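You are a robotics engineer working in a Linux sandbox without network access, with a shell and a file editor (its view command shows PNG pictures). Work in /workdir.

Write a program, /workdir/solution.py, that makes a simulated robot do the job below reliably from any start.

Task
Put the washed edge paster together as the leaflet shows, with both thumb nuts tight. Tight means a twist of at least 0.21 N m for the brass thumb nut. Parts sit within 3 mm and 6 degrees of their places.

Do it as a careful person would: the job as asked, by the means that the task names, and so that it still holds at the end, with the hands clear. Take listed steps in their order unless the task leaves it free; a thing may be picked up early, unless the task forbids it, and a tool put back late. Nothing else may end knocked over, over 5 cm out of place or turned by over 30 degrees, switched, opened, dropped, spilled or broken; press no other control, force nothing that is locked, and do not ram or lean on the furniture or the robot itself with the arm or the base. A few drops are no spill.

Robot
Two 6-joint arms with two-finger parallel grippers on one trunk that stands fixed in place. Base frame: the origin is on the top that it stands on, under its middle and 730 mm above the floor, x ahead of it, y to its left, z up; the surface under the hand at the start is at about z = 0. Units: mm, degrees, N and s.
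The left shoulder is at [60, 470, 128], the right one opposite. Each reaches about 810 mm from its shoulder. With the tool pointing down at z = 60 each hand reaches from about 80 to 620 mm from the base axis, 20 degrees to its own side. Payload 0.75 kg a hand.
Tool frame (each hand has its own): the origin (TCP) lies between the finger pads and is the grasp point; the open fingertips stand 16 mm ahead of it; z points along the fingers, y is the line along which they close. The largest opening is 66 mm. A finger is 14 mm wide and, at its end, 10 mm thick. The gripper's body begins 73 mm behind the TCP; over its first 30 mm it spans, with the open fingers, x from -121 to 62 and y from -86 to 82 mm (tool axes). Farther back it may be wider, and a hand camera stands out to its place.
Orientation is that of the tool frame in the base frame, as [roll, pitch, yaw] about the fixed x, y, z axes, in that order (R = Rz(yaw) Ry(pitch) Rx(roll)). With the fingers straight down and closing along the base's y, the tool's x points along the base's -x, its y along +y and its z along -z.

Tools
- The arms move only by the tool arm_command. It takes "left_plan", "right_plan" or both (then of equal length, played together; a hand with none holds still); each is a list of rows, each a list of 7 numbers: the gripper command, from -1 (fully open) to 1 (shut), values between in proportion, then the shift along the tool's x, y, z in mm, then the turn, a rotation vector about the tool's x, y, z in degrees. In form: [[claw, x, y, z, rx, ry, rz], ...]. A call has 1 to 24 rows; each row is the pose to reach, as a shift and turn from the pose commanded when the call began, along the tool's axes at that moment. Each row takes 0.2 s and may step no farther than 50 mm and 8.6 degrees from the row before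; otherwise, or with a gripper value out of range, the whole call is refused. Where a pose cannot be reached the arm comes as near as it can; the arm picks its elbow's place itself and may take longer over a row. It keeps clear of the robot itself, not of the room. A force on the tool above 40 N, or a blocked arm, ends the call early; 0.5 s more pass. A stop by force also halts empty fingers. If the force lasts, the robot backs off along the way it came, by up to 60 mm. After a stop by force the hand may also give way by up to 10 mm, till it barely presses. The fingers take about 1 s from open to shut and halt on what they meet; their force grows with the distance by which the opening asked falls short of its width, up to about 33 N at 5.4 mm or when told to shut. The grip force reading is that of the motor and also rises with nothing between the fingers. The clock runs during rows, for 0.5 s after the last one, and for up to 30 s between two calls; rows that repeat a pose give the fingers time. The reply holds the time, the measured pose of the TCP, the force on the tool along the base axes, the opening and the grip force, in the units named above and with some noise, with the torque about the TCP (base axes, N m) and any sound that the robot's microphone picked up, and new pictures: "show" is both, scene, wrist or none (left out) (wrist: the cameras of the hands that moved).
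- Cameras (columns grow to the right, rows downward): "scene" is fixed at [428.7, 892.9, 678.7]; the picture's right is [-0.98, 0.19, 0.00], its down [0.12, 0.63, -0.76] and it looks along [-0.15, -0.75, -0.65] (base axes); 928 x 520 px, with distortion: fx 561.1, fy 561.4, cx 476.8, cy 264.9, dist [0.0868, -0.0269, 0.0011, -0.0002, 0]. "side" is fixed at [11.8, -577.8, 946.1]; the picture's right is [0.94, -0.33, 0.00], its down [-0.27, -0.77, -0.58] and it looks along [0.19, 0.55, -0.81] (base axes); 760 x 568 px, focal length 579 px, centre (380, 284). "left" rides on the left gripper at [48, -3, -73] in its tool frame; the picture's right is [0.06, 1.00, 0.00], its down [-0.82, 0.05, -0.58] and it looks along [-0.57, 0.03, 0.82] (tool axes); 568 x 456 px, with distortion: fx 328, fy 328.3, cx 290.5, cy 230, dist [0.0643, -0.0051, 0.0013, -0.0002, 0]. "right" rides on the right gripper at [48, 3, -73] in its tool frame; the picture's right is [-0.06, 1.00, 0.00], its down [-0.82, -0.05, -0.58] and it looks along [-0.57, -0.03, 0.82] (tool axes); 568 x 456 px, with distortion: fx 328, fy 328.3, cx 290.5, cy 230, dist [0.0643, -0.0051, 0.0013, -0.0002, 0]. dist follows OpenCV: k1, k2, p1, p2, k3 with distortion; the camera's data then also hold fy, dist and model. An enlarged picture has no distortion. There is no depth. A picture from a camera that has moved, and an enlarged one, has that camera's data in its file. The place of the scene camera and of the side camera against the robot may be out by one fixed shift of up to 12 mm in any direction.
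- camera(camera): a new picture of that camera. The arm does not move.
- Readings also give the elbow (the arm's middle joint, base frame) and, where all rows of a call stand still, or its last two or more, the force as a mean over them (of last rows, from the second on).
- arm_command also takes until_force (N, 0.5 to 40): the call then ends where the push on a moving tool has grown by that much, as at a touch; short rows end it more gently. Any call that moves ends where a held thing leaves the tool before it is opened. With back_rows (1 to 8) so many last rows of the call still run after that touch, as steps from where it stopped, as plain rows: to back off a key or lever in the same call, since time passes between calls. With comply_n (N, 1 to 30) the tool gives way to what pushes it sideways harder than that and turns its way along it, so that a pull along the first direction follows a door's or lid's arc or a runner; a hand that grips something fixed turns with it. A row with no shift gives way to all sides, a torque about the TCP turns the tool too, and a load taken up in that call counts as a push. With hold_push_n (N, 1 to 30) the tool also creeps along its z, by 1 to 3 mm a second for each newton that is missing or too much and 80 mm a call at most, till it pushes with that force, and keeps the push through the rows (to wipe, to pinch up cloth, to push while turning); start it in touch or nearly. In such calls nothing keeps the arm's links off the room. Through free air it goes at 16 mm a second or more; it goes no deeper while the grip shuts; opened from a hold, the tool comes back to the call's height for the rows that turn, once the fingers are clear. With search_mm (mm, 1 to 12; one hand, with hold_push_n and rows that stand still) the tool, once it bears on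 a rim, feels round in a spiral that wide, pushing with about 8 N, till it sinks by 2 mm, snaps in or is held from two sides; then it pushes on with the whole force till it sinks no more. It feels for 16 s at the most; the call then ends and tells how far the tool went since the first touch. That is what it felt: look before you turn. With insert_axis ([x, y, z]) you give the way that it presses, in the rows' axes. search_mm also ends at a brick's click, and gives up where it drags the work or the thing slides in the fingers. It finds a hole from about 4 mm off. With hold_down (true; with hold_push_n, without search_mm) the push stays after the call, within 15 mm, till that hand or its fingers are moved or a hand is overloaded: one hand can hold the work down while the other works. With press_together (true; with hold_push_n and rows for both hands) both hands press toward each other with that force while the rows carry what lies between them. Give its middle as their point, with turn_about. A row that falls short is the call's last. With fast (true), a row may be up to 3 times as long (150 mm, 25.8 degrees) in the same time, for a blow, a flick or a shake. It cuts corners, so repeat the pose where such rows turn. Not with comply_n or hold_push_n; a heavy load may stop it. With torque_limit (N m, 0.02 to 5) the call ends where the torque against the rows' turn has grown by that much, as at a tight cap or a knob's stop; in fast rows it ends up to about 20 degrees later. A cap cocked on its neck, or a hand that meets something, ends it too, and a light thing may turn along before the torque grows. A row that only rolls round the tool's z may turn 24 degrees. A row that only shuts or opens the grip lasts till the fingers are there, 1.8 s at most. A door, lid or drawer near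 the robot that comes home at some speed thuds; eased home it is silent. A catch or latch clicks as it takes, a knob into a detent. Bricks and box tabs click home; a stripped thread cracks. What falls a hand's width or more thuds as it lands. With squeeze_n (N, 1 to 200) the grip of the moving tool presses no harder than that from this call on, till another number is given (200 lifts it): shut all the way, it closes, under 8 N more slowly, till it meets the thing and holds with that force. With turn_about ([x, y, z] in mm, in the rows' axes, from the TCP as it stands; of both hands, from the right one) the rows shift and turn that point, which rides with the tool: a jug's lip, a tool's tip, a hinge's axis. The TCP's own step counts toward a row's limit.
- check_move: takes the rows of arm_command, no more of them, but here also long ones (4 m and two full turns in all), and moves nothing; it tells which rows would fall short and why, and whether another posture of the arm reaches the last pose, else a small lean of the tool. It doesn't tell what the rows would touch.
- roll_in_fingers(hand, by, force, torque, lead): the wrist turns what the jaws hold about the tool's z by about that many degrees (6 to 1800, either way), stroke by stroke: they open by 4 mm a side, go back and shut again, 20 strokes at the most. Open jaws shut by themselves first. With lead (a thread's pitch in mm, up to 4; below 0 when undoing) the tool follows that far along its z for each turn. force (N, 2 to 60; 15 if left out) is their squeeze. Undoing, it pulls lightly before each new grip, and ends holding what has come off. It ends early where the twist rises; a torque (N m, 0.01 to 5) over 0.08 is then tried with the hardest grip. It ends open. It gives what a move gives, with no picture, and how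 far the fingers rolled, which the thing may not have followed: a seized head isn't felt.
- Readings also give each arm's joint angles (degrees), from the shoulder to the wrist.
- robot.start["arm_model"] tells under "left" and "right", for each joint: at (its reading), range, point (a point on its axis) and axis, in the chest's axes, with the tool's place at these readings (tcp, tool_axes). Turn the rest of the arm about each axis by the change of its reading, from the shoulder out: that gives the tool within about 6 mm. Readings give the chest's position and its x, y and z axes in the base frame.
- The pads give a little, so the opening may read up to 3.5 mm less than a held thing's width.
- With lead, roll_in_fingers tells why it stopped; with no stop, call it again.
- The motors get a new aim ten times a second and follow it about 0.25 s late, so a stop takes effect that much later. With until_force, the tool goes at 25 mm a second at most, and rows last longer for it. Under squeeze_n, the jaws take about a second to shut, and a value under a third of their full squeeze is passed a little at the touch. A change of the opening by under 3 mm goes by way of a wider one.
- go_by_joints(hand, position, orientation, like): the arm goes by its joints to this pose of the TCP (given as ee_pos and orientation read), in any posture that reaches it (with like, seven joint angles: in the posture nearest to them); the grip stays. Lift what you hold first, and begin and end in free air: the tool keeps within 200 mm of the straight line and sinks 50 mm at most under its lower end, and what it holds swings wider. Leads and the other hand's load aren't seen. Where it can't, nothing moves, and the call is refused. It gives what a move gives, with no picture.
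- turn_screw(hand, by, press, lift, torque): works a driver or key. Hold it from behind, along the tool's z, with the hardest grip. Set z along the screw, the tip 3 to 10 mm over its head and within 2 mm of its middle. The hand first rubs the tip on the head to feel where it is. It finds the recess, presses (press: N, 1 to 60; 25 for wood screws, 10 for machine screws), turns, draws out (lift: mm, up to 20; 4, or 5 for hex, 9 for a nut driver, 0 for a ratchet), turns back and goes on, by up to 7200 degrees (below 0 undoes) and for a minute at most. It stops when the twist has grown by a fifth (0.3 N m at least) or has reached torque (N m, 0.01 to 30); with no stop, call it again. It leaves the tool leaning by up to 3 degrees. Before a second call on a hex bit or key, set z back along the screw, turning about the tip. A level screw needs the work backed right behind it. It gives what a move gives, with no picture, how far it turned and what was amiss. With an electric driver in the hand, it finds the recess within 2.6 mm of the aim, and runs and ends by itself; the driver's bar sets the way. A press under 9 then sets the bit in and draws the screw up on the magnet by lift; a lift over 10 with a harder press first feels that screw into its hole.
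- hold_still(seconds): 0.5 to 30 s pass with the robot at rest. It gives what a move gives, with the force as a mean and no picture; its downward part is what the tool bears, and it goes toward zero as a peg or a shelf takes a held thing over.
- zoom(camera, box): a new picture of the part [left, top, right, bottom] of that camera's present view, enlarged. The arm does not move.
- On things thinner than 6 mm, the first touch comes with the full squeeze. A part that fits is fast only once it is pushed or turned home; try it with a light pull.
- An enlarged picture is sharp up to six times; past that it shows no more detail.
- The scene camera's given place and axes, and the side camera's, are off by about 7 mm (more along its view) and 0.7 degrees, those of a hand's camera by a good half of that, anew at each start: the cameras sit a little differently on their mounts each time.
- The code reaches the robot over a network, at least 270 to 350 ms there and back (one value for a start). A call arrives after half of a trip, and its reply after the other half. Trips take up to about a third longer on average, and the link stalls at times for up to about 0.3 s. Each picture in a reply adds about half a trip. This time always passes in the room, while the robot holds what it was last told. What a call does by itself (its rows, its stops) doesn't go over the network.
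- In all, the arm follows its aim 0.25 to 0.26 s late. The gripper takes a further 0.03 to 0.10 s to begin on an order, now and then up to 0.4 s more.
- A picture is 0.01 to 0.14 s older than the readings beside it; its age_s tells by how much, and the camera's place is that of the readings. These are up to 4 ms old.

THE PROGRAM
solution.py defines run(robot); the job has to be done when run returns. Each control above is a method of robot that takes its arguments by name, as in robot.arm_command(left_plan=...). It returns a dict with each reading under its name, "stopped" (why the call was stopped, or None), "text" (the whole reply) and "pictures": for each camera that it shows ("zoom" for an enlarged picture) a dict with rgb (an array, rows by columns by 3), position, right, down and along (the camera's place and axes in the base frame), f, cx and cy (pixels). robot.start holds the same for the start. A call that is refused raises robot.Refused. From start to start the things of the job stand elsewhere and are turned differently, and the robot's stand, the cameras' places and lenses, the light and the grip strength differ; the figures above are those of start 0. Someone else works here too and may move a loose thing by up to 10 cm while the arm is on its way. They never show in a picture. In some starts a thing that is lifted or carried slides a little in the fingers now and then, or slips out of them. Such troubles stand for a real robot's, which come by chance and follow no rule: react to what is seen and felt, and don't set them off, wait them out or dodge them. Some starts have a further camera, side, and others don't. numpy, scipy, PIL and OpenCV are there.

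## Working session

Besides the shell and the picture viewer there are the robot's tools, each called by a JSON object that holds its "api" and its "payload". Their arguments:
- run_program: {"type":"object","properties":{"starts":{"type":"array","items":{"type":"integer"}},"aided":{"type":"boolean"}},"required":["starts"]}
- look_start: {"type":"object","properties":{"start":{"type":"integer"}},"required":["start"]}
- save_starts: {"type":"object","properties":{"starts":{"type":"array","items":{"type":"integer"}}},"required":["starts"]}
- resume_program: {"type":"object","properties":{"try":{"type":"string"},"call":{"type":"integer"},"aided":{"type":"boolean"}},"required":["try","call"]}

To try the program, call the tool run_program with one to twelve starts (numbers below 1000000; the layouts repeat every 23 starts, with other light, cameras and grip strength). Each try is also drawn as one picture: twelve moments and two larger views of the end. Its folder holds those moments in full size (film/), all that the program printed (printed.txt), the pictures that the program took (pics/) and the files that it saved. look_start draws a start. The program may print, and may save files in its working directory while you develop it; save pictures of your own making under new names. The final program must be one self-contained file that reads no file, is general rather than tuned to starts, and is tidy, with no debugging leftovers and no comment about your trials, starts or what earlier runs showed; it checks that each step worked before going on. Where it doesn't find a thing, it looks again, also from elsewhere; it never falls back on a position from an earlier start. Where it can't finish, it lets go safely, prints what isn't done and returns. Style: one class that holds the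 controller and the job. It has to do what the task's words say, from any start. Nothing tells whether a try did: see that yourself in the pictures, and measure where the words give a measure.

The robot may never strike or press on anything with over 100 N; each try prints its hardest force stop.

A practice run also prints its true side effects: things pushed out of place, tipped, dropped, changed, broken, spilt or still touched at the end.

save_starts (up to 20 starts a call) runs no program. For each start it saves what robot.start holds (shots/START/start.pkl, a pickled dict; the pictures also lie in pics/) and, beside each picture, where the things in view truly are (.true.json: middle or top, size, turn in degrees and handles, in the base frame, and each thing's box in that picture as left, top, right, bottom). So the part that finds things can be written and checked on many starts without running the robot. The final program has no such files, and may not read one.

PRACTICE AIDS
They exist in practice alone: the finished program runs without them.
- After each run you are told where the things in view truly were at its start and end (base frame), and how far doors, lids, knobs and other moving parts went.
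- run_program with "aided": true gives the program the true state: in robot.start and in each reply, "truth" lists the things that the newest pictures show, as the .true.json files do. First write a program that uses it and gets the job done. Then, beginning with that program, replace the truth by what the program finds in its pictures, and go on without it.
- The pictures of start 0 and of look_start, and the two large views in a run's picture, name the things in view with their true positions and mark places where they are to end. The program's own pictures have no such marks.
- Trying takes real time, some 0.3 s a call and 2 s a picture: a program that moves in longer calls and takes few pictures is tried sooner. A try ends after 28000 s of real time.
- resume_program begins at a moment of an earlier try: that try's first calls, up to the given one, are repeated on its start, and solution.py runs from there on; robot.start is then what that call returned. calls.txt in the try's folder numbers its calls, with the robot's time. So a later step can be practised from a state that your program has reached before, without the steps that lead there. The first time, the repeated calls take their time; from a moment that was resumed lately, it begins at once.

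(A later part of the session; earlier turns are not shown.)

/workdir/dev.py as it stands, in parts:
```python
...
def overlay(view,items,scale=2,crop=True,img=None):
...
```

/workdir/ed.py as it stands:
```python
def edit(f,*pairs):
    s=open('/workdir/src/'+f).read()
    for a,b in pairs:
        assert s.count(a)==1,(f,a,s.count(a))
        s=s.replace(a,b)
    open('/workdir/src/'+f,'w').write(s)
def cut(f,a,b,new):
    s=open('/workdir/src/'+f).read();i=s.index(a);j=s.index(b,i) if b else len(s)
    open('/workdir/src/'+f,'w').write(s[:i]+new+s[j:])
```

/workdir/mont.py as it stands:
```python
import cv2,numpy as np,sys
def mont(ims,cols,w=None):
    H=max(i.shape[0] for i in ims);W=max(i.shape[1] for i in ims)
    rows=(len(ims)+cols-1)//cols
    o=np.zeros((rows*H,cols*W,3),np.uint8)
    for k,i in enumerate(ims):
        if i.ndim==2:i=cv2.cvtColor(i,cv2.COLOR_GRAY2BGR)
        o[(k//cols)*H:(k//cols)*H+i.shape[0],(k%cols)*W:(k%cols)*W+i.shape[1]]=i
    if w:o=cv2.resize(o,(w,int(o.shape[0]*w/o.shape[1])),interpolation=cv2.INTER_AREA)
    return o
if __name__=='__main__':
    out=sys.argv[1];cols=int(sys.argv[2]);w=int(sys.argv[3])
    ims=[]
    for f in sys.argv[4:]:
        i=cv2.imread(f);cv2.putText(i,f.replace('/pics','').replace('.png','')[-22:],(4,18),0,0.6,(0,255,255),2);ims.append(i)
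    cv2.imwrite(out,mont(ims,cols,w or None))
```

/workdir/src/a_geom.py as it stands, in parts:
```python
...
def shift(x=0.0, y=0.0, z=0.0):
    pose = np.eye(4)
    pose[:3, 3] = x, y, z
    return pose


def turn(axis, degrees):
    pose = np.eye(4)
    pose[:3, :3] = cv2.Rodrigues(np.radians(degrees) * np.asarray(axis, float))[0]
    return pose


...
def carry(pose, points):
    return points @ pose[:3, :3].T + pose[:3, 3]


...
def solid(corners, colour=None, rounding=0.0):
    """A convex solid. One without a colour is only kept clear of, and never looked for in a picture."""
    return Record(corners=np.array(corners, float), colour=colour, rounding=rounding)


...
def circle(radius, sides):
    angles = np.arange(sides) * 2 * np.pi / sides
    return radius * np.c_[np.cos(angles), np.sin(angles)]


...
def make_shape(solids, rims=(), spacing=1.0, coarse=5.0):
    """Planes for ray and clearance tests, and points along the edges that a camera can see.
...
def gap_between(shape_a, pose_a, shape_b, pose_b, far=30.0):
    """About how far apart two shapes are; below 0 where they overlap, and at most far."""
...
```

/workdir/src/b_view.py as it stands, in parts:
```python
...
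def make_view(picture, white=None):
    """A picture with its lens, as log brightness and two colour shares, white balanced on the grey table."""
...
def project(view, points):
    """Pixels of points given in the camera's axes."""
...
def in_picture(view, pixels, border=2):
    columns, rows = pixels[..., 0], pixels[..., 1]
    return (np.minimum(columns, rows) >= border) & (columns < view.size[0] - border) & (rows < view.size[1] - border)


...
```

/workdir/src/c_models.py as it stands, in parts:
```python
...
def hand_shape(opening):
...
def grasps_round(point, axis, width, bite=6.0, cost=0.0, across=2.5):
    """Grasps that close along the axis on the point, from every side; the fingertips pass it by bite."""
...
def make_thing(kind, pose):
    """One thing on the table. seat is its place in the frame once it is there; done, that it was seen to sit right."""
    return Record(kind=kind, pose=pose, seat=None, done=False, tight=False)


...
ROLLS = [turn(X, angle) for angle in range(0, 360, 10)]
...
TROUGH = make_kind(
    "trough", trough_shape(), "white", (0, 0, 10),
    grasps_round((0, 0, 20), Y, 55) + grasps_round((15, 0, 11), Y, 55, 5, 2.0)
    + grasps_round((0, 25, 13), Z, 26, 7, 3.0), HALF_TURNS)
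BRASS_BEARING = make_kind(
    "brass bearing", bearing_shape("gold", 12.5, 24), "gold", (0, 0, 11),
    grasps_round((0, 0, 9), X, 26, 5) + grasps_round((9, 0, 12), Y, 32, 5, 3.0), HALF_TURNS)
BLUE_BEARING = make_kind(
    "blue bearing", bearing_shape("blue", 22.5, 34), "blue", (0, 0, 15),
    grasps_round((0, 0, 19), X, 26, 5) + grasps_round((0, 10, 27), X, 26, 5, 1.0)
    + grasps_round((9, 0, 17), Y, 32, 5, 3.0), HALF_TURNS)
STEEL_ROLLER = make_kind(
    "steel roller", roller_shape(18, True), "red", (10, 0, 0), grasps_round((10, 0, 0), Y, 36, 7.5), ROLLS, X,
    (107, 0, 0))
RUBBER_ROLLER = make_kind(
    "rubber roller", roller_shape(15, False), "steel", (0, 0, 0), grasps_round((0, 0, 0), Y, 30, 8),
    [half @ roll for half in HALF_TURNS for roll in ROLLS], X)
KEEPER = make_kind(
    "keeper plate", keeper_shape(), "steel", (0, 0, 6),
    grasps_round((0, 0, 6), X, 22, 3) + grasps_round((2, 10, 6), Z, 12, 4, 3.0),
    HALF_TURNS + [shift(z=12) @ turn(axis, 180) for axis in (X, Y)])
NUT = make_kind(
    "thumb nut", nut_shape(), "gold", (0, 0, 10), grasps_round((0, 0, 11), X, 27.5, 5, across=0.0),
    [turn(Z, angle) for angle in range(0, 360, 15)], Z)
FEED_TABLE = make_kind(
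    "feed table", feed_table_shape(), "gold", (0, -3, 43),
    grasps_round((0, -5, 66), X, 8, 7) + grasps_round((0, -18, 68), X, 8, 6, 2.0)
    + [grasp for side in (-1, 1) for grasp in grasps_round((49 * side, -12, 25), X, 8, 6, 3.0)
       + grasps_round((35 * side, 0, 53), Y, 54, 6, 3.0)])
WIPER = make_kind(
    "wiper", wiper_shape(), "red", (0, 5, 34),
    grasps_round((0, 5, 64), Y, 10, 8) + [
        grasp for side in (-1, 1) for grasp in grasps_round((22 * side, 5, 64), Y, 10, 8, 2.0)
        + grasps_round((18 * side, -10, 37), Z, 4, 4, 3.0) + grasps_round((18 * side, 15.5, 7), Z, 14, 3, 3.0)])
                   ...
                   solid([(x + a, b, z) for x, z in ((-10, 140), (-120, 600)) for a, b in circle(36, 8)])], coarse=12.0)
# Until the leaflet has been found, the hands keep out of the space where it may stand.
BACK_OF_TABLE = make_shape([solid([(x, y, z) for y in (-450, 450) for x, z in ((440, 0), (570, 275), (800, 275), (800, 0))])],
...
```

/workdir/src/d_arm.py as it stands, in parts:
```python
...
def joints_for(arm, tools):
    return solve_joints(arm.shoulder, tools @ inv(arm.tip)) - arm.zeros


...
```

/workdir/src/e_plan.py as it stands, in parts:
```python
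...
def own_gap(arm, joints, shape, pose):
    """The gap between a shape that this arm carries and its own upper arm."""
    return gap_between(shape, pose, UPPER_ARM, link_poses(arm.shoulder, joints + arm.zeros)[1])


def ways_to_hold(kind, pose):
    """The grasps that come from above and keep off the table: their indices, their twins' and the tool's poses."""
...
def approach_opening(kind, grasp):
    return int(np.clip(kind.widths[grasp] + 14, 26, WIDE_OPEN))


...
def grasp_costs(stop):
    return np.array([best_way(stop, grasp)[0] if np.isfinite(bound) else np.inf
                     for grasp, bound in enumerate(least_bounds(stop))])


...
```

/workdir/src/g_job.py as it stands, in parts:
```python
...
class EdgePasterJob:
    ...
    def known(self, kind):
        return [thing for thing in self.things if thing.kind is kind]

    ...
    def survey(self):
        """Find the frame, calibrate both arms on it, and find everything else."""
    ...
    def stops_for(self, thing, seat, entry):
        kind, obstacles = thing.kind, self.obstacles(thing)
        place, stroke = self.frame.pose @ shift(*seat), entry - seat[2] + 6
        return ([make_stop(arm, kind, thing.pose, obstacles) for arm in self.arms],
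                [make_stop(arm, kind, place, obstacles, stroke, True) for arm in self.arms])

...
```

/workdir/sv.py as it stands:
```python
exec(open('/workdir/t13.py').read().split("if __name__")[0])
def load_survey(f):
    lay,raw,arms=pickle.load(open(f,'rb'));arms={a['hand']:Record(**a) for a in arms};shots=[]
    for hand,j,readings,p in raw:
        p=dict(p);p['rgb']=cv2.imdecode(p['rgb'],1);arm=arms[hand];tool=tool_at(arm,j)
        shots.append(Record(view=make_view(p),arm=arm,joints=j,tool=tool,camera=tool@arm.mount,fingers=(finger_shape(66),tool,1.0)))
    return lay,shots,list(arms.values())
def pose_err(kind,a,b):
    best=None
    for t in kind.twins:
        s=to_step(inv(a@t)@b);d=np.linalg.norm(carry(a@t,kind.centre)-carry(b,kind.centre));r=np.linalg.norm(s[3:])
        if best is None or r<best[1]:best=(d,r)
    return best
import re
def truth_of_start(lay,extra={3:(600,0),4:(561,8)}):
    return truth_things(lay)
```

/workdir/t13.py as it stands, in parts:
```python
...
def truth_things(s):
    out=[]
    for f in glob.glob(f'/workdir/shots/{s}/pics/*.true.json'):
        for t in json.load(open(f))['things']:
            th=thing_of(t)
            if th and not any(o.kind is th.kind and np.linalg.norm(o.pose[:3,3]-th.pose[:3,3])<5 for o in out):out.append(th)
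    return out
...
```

View /workdir/v/a.jpg

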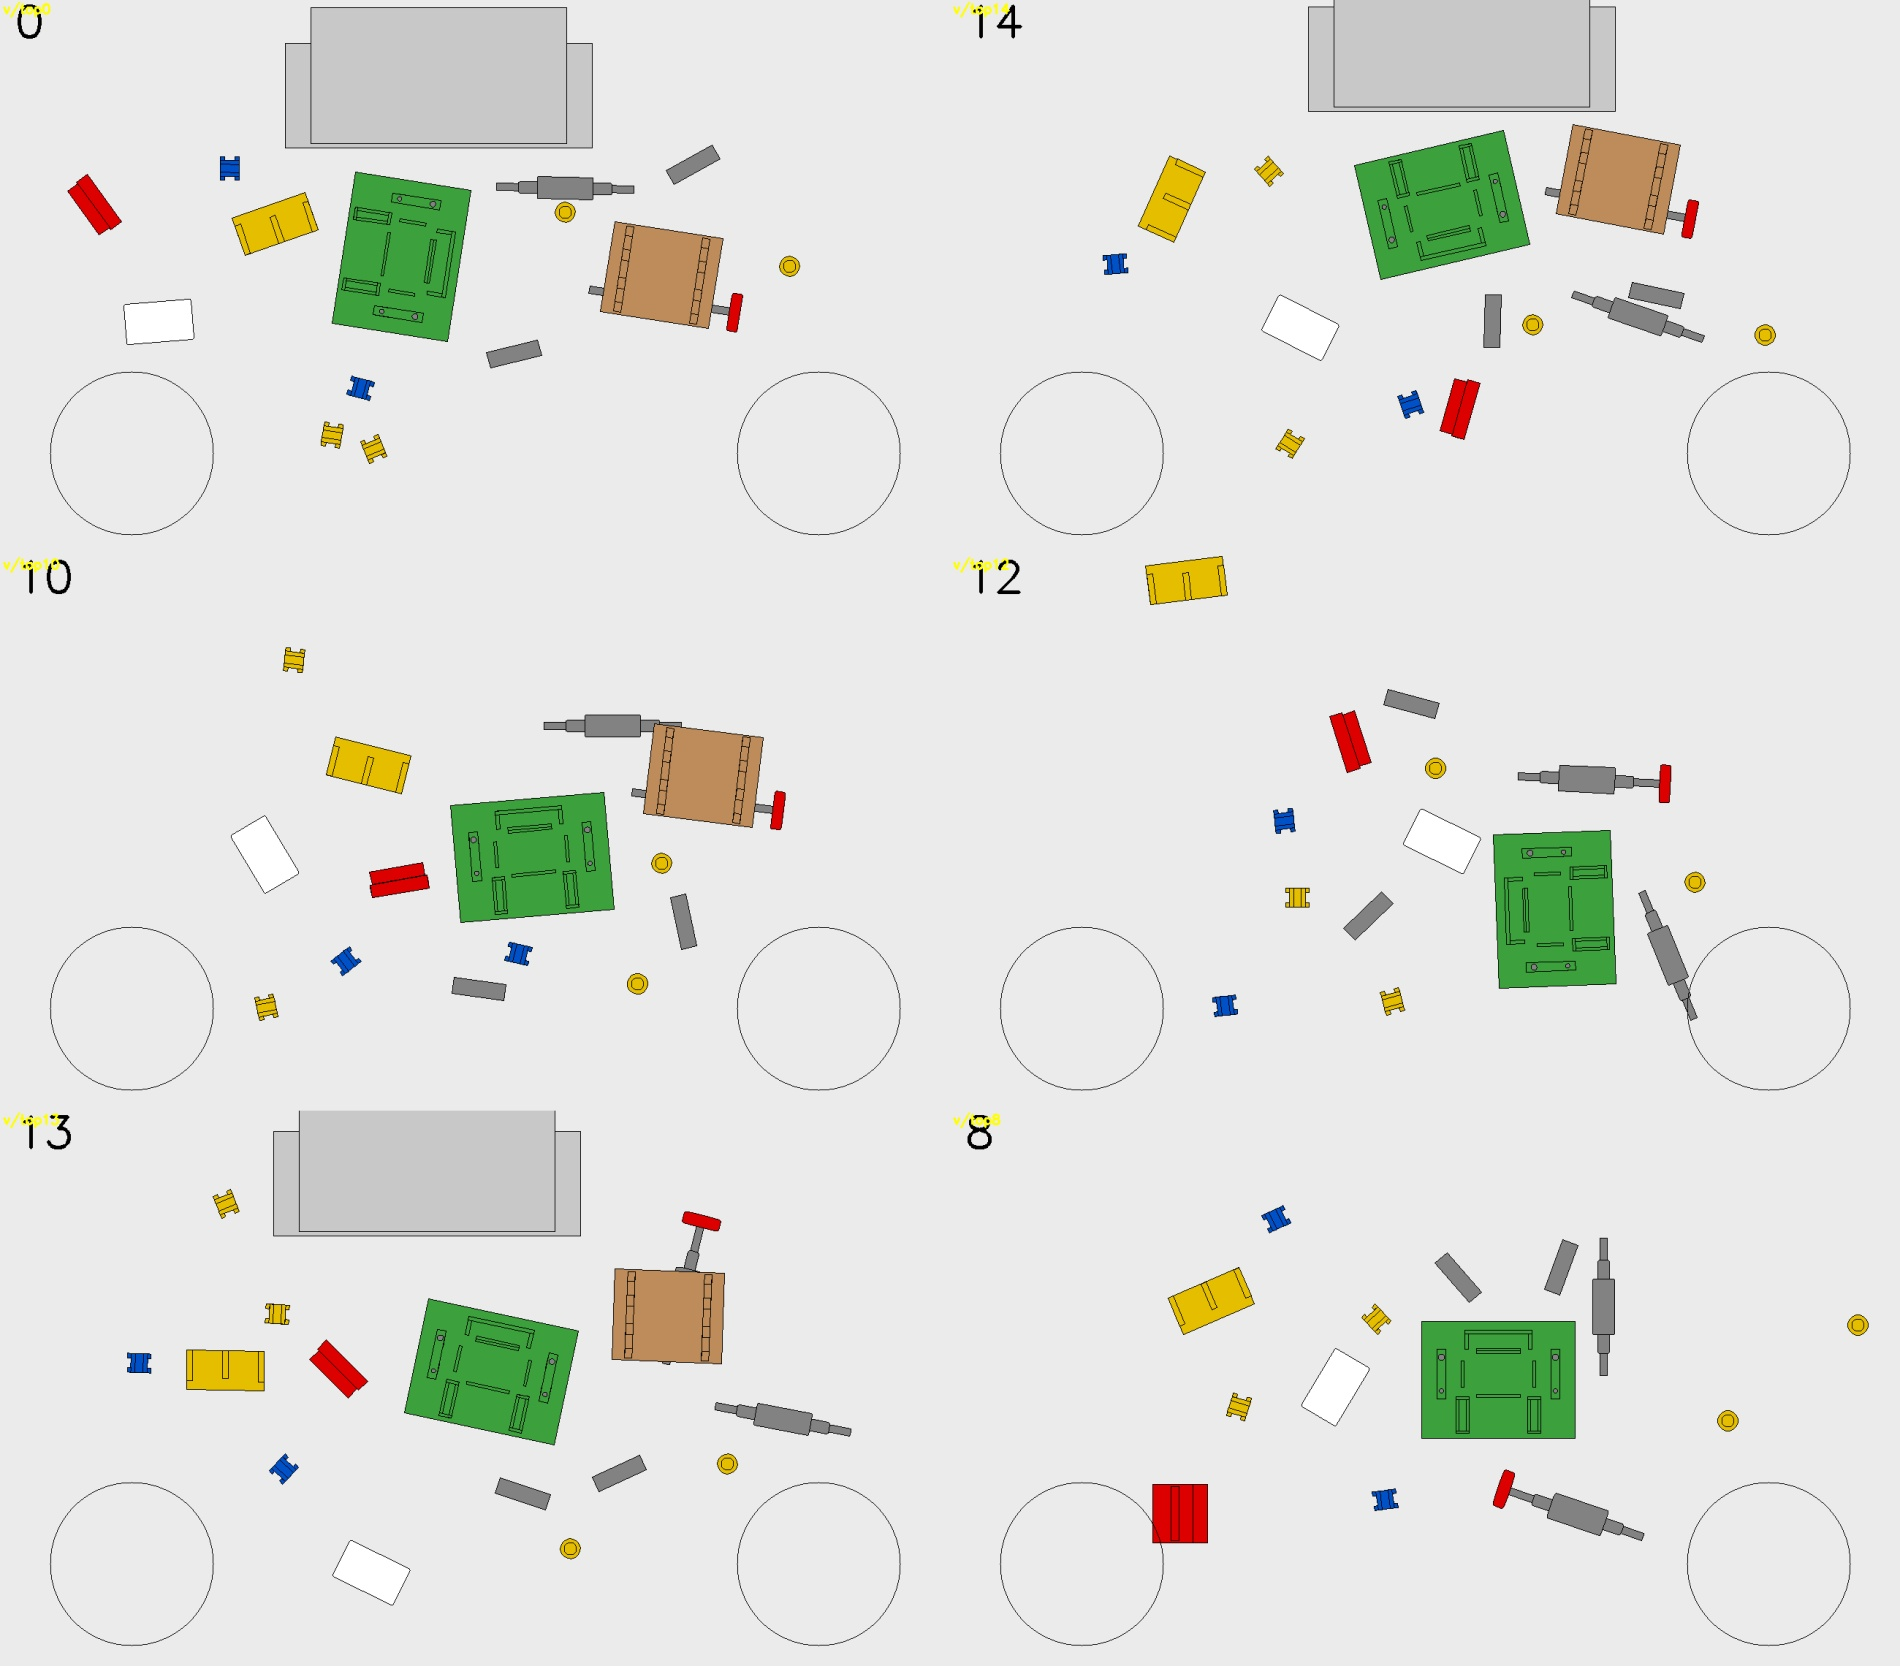

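```bash
cd /workdir; export OMP_NUM_THREADS=1 OPENBLAS_NUM_THREADS=1; cat > t21.py <<'EOF'
exec(open('/workdir/t13.py').read().split("if __name__")[0])
for s,K in ((10,KEEPER),(12,KEEPER),(13,STEEL_ROLLER)):
  st=pickle.load(open(f'shots/{s}/start.pkl','rb'));job=EdgePasterJob(Record(start=st,Refused=KeyError));job.things=truth_things(s)
  if not job.known(LEAFLET):job.things.append(make_thing(LEAFLET,shift(600,0,0)@turn(Z,-90)))
  job.frame=job.known(FRAME)[0]
  for kind,seats,entry in STEPS:
    if kind is K:break
    for th,seat in zip(job.known(kind),seats):
        th.seat=seat;th.pose=job.frame.pose@shift(*seat)
  for w in job.known(K):
   for seat in seats:
    src,tg=job.stops_for(w,seat,entry)
    print(s,w.pose[:3,3],seat,[(stop.arm.hand,len(stop.ways.grasps),int(np.isfinite(stop.bounds).sum()),int(np.isfinite(grasp_costs(stop)).sum()),grasp_costs(stop).min().round(1)) for stop in src+tg])
   for stop in src:
    for row in np.argsort(stop.bounds)[:2]:
        g=stop.ways.grasps[row];T=stop.ways.tools[row];hand=hand_shape(approach_opening(K,g))
        print('   ',g,stop.bounds[row].round(2),T[:3,2:].T.round(2).tolist(),joints_for(stop.arm,T).round(0),[(i,round(gap_between(hand,T,*o),1)) for i,o in enumerate(stop.obstacles) if gap_between(hand,T,*o)<5],own_gap(stop.arm,joints_for(stop.arm,T),hand,T))
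EOF
python3 t21.py; grep -A16 -e "--- 13 " lay.txt | grep -i "steel\|cradle"; grep -A16 -e "--- 8 " lay.txt | grep -i "wiper"; ls shots/13/pics
```

```text
10 [87. -5.  0.] (-78, 8, 93) [('left', 40, 24, 0, np.float64(inf)), ('right', 40, 20, 0, np.float64(inf)), ('left', 104, 88, 24, np.float64(1.0)), ('right', 104, 72, 24, np.float64(1.0))]
10 [87. -5.  0.] (78, 8, 93) [('left', 40, 24, 0, np.float64(inf)), ('right', 40, 20, 0, np.float64(inf)), ('left', 104, 0, 0, np.float64(inf)), ('right', 104, 96, 24, np.float64(0.8))]
    54 0.08 [[-0.0, -0.0, -1.0], [86.65, -7.48, 19.0]] [-87.  32.  84.  -0.  64.  11.] [(15, np.float64(-29.4))] 30.0
    18 0.08 [[-0.0, -0.0, -1.0], [86.65, -7.48, 19.0]] [-87.  32.  84.  -0.  64.  11.] [(15, np.float64(-29.4))] 30.0
    54 0.07 [[0.0, 0.0, -1.0], [87.35, -2.52, 19.0]] [87. 30. 87. -0. 62.  5.] [(15, np.float64(-29.4))] 30.0
    55 0.07 [[-0.0, -0.0, -1.0], [87.35, -2.52, 19.0]] [87. 30. 87.  0. 62.  5.] [(15, np.float64(-29.4))] 30.0
10 [ 179. -285.    0.] (-78, 8, 93) [('left', 40, 0, 0, np.float64(inf)), ('right', 40, 40, 20, np.float64(0.4)), ('left', 104, 88, 24, np.float64(1.0)), ('right', 104, 72, 24, np.float64(1.0))]
10 [ 179. -285.    0.] (78, 8, 93) [('left', 40, 0, 0, np.float64(inf)), ('right', 40, 40, 20, np.float64(0.4)), ('left', 104, 0, 0, np.float64(inf)), ('right', 104, 96, 24, np.float64(0.8))]
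    48 inf [[-0.49, -0.1, -0.87], [183.24, -284.1, 18.51]] [-73.  74.  11. -30.  96.  92.] [] 30.0
    50 inf [[-0.33, -0.07, -0.94], [181.05, -284.56, 19.07]] [-76.  73.  11. -20.  96.  90.] [] 30.0
    55 0.41 [[-0.0, -0.0, -1.0], [181.45, -284.48, 19.0]] [ 57.  -9. 145.   0.  44.  45.] [] 30.0
    19 0.41 [[-0.0, -0.0, -1.0], [181.45, -284.48, 19.0]] [ 57.  -9. 145.   0.  44.  45.] [] 30.0
12 [477.  19.   0.] (-78, 8, 93) [('left', 40, 8, 0, np.float64(inf)), ('right', 40, 8, 0, np.float64(inf)), ('left', 104, 12, 4, np.float64(2.7)), ('right', 104, 68, 24, np.float64(0.9))]
12 [477.  19.   0.] (78, 8, 93) [('left', 40, 8, 0, np.float64(inf)), ('right', 40, 8, 0, np.float64(inf)), ('left', 104, 28, 0, np.float64(inf)), ('right', 104, 96, 24, np.float64(0.8))]
    50 1.5 [[-0.09, -0.33, -0.94], [477.58, 21.02, 19.07]] [-41.  57.  41. -19.  75.  68.] [(13, np.float64(-2.2))] 30.0
    23 1.5 [[-0.09, -0.33, -0.94], [477.58, 21.02, 19.07]] [-41.  57.  41. -19.  75.  68.] [(13, np.float64(-2.2))] 30.0
    23 1.42 [[0.09, 0.33, -0.94], [476.42, 16.98, 19.07]] [ 47.  56.  42.  10.  65. -30.] [(13, np.float64(-1.2))] 30.0
    59 1.42 [[0.09, 0.33, -0.94], [476.42, 16.98, 19.07]] [ 47.  56.  42.  10.  65. -30.] [(13, np.float64(-1.2))] 30.0
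12 [187.  78.   0.] (-78, 8, 93) [('left', 40, 40, 20, np.float64(0.1)), ('right', 40, 32, 20, np.float64(0.3)), ('left', 104, 12, 4, np.float64(2.7)), ('right', 104, 68, 24, np.float64(0.9))]
12 [187.  78.   0.] (78, 8, 93) [('left', 40, 40, 20, np.float64(0.1)), ('right', 40, 32, 20, np.float64(0.3)), ('left', 104, 28, 0, np.float64(inf)), ('right', 104, 96, 24, np.float64(0.8))]
    54 0.07 [[0.0, -0.0, -1.0], [188.74, 76.2, 19.0]] [-72.  21. 102.   0.  56. -26.] [] 30.0
    55 0.07 [[-0.0, 0.0, -1.0], [188.74, 76.2, 19.0]] [-72.  21. 102.  -0.  56. -26.] [] 30.0
    54 0.32 [[0.0, -0.0, -1.0], [188.74, 76.2, 19.0]] [ 77.  50.  52.  -0.  79. 123.] [] 30.0
    18 0.32 [[0.0, -0.0, -1.0], [188.74, 76.2, 19.0]] [ 77.  50.  52.  -0.  79. 123.] [] 30.0
13 [ 425.31 -283.58   25.44] (0, 8, 51.5) [('left', 232, 0, 0, np.float64(inf)), ('right', 232, 206, 0, np.float64(inf)), ('left', 240, 128, 14, np.float64(1.0)), ('right', 240, 126, 20, np.float64(0.6))]
    24 inf [[0.87, -0.22, -0.45], [428.73, -284.44, 32.06]] [-75.  79.  11.  60.  64. -76.] [(13, np.float64(-8.7))] 30.0
    26 inf [[0.78, -0.19, -0.6], [429.85, -284.72, 33.09]] [-73.  77.  11.  48.  67. -69.] [(13, np.float64(-7.5))] 30.0
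    36 0.03 [[0.05, -0.01, -1.0], [436.96, -286.49, 34.63]] [ 27.  19. 102.  -3.  56.  42.] [(13, np.float64(-5.2))] 30.0
    1 0.03 [[0.05, -0.01, -1.0], [436.96, -286.49, 34.63]] [ 27.  19. 102.  -3.  56.  42.] [(13, np.float64(-5.2))] 30.0
   roller cradle [399, -264, 18] [150, 124, 36] -92.0 0 
   steel paste roller [435, -286, 26] [208, 52, 52] -14.0 0 
   red paste wiper [129, 339, 16] [80, 35, 75] 180.0 63 
000_left.json
000_left.png
000_left.true.json
000_right.json
000_right.png
000_right.true.json
000_scene.json
000_scene.png
000_scene.true.json
000_side.json
000_side.png
000_side.true.json
```

```bash
cd /workdir; export OMP_NUM_THREADS=1 OPENBLAS_NUM_THREADS=1; ls shots/10/pics shots/12/pics; python3 mont.py v/a.jpg 2 1800 shots/10/pics/000_scene.png shots/10/pics/000_side.png shots/13/pics/000_scene.png shots/13/pics/000_side.png  shots/12/pics/000_scene.png shots/8/pics/000_scene.png
```

```text
shots/10/pics:
000_left.json
000_left.png
000_left.true.json
000_right.json
000_right.png
000_right.true.json
000_scene.json
000_scene.png
000_scene.true.json
000_side.json
000_side.png
000_side.true.json

shots/12/pics:
000_left.json
000_left.png
000_left.true.json
000_right.json
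000_right.png
000_right.true.json
000_scene.json
000_scene.png
000_scene.true.json
000_side.json
000_side.png
000_side.true.json
```

View /workdir/v/a.jpg

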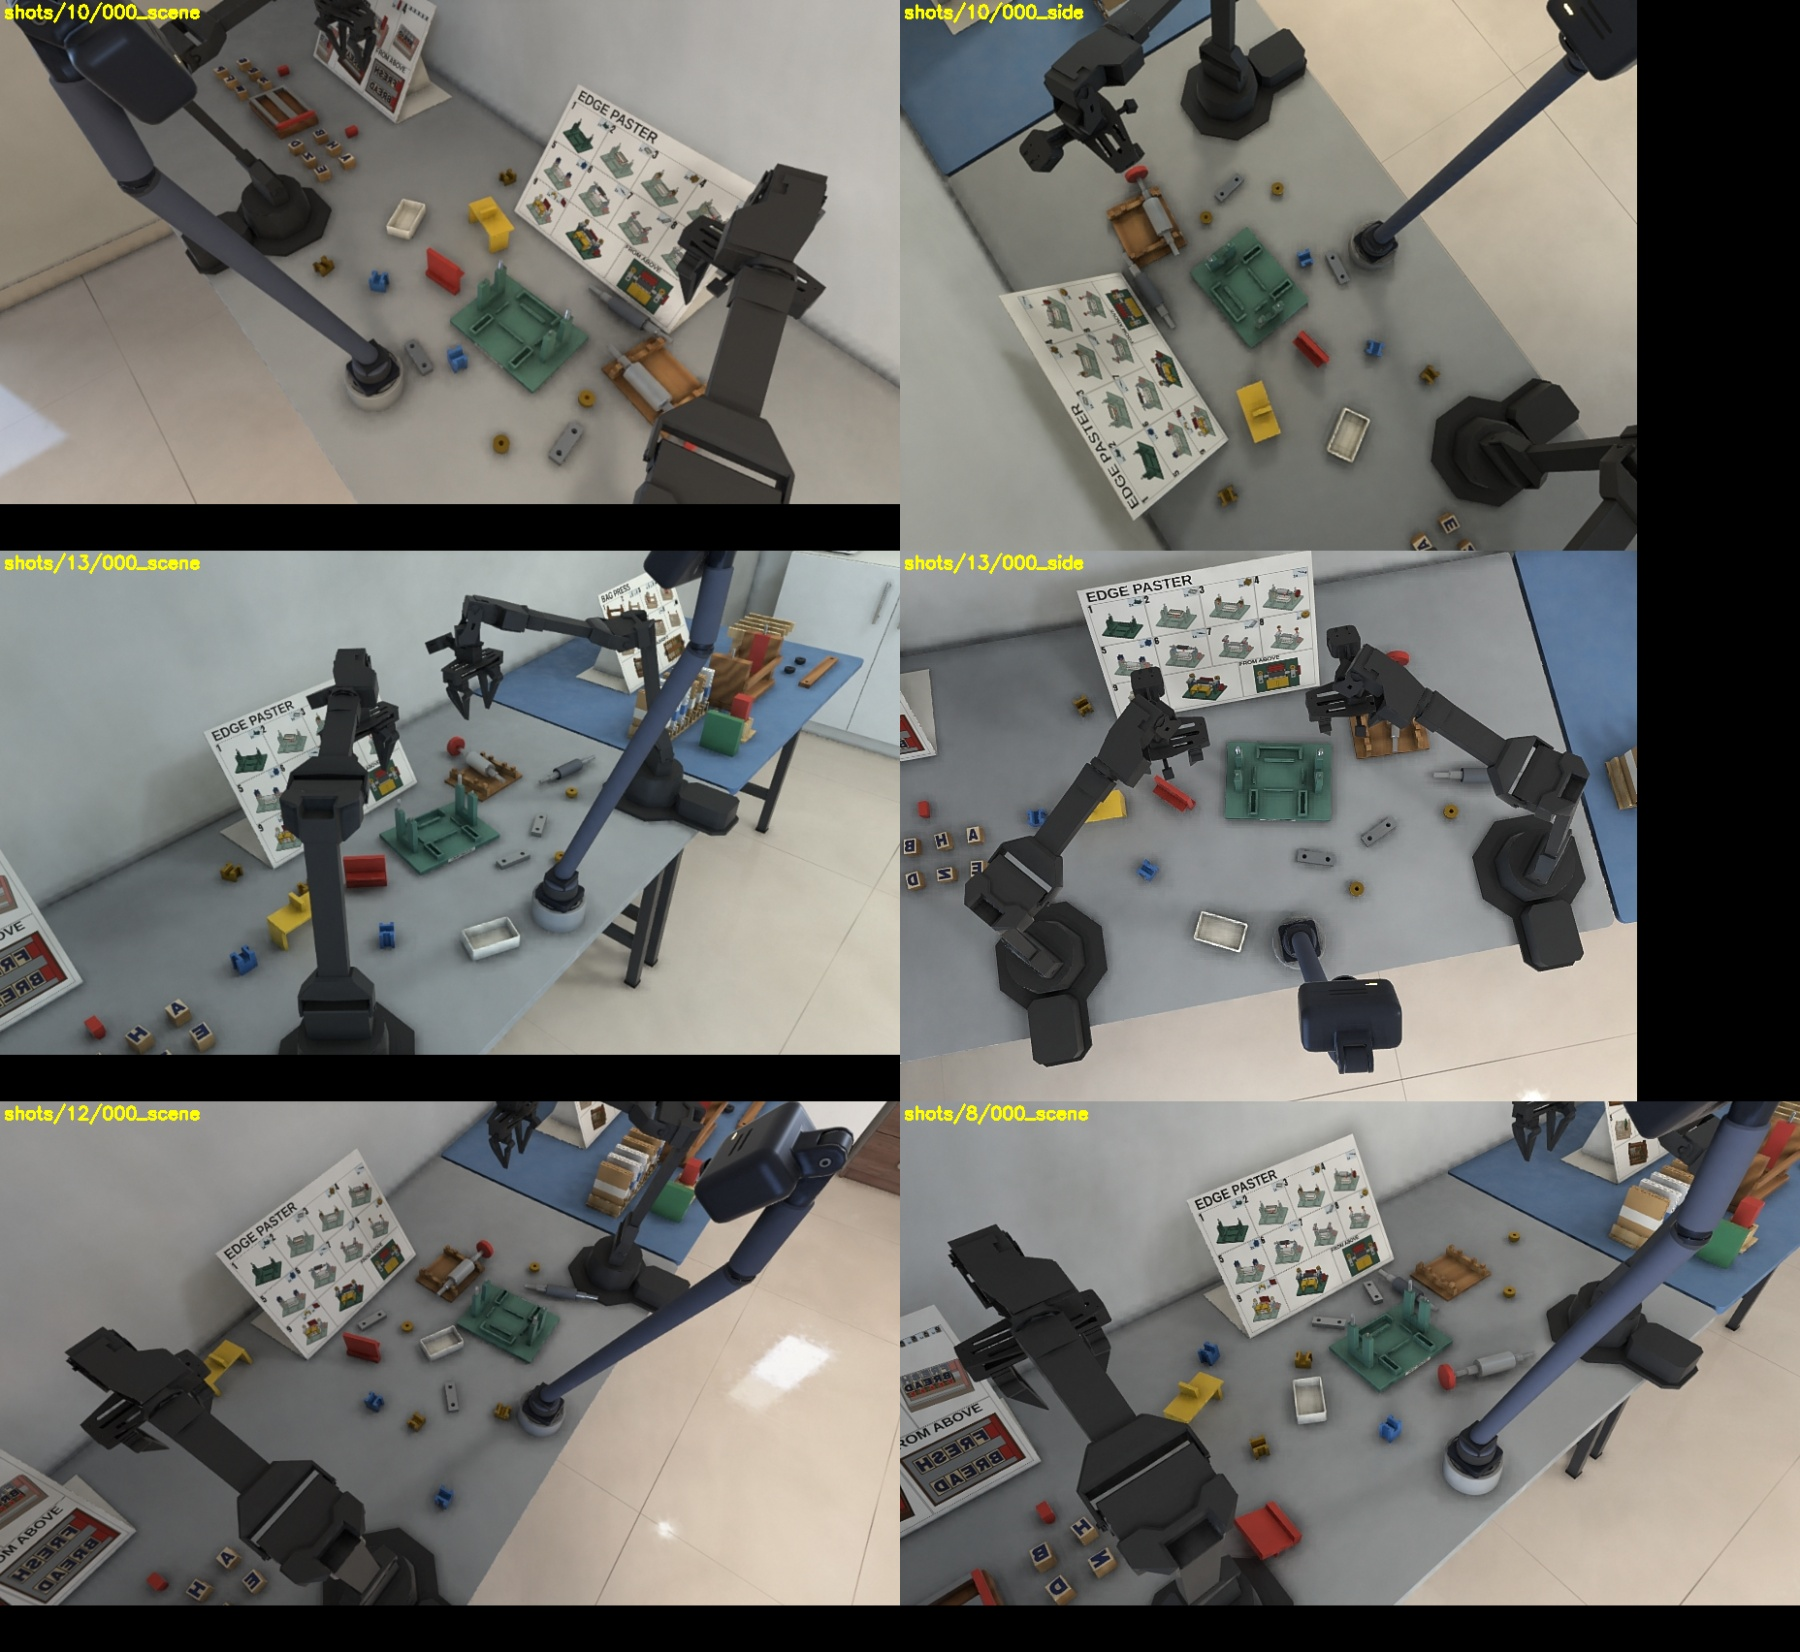

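```bash
cd /workdir; export OMP_NUM_THREADS=1 OPENBLAS_NUM_THREADS=1; cat > t23.py <<'EOF'
exec(open('/workdir/sv.py').read())
M=make_shape([peg(-10,0,[(0,47),(36,47)],'steel',24),peg(-10,0,[(36,36),(80,30)],'steel',24),solid([(x + a, b, z) for x, z in ((-12, 80), (-150, 600)) for a, b in circle(21, 16)],'steel')])
ims=[]
for S in (33,36):
    lay,shots,arms=load_survey(f'runs/024_start{S}/survey.pkl')
    for sh in shots:
        b=inv(sh.camera);p=project(sh.view,carry(b,np.array([[0,0,50.]])))
        if in_picture(sh.view,p,10).all():
            ims.append(overlay(sh.view,[(M,b,[])],1.5,False))
for k,im in enumerate(ims):cv2.imwrite(f'v/m{k}.png',im)
print(len(ims))
for s,c in ((10,'scene'),(13,'scene')):
    st=pickle.load(open(f'shots/{s}/start.pkl','rb'));v=make_view(st['pictures'][c]);cv2.imwrite(f'v/m{k+1}.png',overlay(v,[(M,inv(v.pose),[])],2,True));k+=1
EOF
rm -f v/m?.png; python3 t23.py; python3 mont.py v/a.jpg 3 1900 v/m?.png
```

```text
13
```

View /workdir/v/a.jpg

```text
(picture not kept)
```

```bash
cd /workdir; export OMP_NUM_THREADS=1 OPENBLAS_NUM_THREADS=1; python3 - <<'EOF'
from ed import *
cut('c_models.py','MAST = ','# Until the leaflet','''MAST = make_shape([peg(0, 0, [(0, 49), (58, 49)], sides=12), peg(0, 0, [(58, 35), (95, 35)], sides=12),
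                   solid([(x + a, b, z) for x, z in ((-10, 95), (-145, 600)) for a, b in circle(28, 8)])], coarse=12.0)
''')
edit('c_models.py',
('''"red", (10, 0, 0), grasps_round((10, 0, 0), Y, 36, 7.5), ROLLS, X,
    (107, 0, 0))''','''"red", (10, 0, 0),
    grasps_round((10, 0, 0), Y, 36, 7.5) + grasps_round((28, 0, 0), Y, 36, 7.5, 2.0)
    + grasps_round((-12, 0, 0), Y, 36, 7.5, 3.0) + grasps_round((51, 0, 0), Y, 16, 7, 5.0), ROLLS, X, (107, 0, 0))'''),
('''"steel", (0, 0, 0), grasps_round((0, 0, 0), Y, 30, 8),
''','''"steel", (0, 0, 0),
    grasps_round((0, 0, 0), Y, 30, 8) + grasps_round((28, 0, 0), Y, 30, 8, 2.0) + grasps_round((51, 0, 0), Y, 16, 7, 5.0),
'''),
('''    grasps_round((0, 0, 6), X, 22, 3) + grasps_round((2, 10, 6), Z, 12, 4, 3.0),''','''    grasps_round((0, 0, 6), X, 22, 3) + grasps_round((0, 22, 8), X, 22, 3, 3.0) + grasps_round((2, 10, 6), Z, 12, 4, 3.0),'''))
EOF
python3 - <<'EOF'
exec(open('/workdir/t13.py').read().split("if __name__")[0])
for k in (WIPER,FEED_TABLE,TROUGH,BRASS_BEARING,BLUE_BEARING,KEEPER,NUT,STEEL_ROLLER,RUBBER_ROLLER):
    holds=[set(ways_to_hold(k,r).grasps) for r in k.rests]
    print(k.name)
    for i,r in enumerate(k.rests):print('  ',i,'up',r[2,:3].round(2),'com',carry(r,k.centre)[2].round(1),[len(holds[i]&h) for h in holds])
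lay=[l for l in json.load(open('shots/8/pics/000_scene.true.json'))['things'] if 'wiper' in l['name']];print(lay)
EOF
```

```text
wiper
   0 up [0. 0. 1.] com 34.0 [78, 0, 21, 21, 0, 0, 0]
   1 up [0.   0.89 0.45] com 19.7 [0, 32, 5, 5, 0, 32, 0]
   2 up [1. 0. 0.] com 40.0 [21, 5, 172, 0, 13, 13, 9]
   3 up [-1.  0.  0.] com 40.0 [21, 5, 0, 172, 13, 13, 9]
   4 up [ 0.   -0.99 -0.13] com 10.3 [0, 0, 13, 13, 48, 0, 0]
   5 up [ 0.    0.9  -0.44] com 22.4 [0, 32, 13, 13, 0, 48, 0]
   6 up [ 0.  0. -1.] com 41.0 [0, 0, 9, 9, 0, 0, 48]
feed table
   0 up [0. 0. 1.] com 43.0 [152, 39, 20, 14, 14, 2, 0, 0, 0]
   1 up [ 0.   -0.97  0.23] com 27.5 [39, 99, 0, 0, 0, 60, 6, 6, 13]
   2 up [0. 1. 0.] com 24.0 [20, 0, 82, 0, 0, 0, 10, 10, 16]
   3 up [1. 0. 0.] com 53.0 [14, 0, 0, 48, 0, 0, 19, 2, 12]
   4 up [-1.  0.  0.] com 53.0 [14, 0, 0, 0, 48, 0, 2, 19, 12]
   5 up [ 0.   -0.81 -0.59] com 31.9 [2, 60, 0, 0, 0, 100, 28, 28, 52]
   6 up [ 0.41  0.   -0.91] com 33.6 [0, 6, 10, 19, 2, 28, 91, 68, 84]
   7 up [-0.41  0.   -0.91] com 33.6 [0, 6, 10, 2, 19, 28, 68, 91, 84]
   8 up [ 0.  0. -1.] com 35.0 [0, 13, 16, 12, 12, 52, 84, 84, 140]
trough
   0 up [0. 0. 1.] com 10.0 [44, 21, 0, 0]
   1 up [1. 0. 0.] com 46.0 [21, 146, 14, 11]
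   2 up [0. 1. 0.] com 27.5 [0, 14, 26, 0]
   3 up [ 0.  0. -1.] com 16.0 [0, 11, 0, 22]
brass bearing
   0 up [0. 0. 1.] com 11.0 [40, 4, 4, 0]
   1 up [1. 0. 0.] com 13.0 [4, 22, 0, 4]
   2 up [0. 1. 0.] com 16.0 [4, 0, 44, 8]
   3 up [ 0.  0. -1.] com 13.0 [0, 4, 8, 44]
blue bearing
   0 up [0. 0. 1.] com 15.0 [68, 4, 14, 0]
   1 up [1. 0. 0.] com 13.0 [4, 22, 0, 4]
   2 up [0. 1. 0.] com 16.0 [14, 0, 70, 8]
   3 up [ 0.  0. -1.] com 19.0 [0, 4, 8, 50]
keeper plate
   0 up [0. 0. 1.] com 6.0 [42, 0, 8]
   1 up [1. 0. 0.] com 11.0 [0, 42, 18]
   2 up [0. 1. 0.] com 36.0 [8, 18, 144]
thumb nut
   0 up [0. 0. 1.] com 10.0 [22, 22, 4, 0]
   1 up [0.58 0.44 0.69] com 13.0 [22, 40, 22, 0]
   2 up [ 0.61 -0.79  0.  ] com 13.6 [4, 22, 36, 0]
   3 up [ 0.  0. -1.] com 7.0 [0, 0, 0, 2]
steel roller
   0 up [ 0.06 -0.09  0.99] com 20.6 [186]
rubber roller
   0 up [0.   0.09 1.  ] com 14.9 [124]
[{'name': 'red paste wiper', 'centre': [129.0, 339.0, 16.0], 'size': [80.0, 35.0, 75.0], 'yaw': 180.0, 'tilt': 63, 'foot_top_z': [-16.0, 49.0], 'box': [343, 412, 415, 474]}]
```

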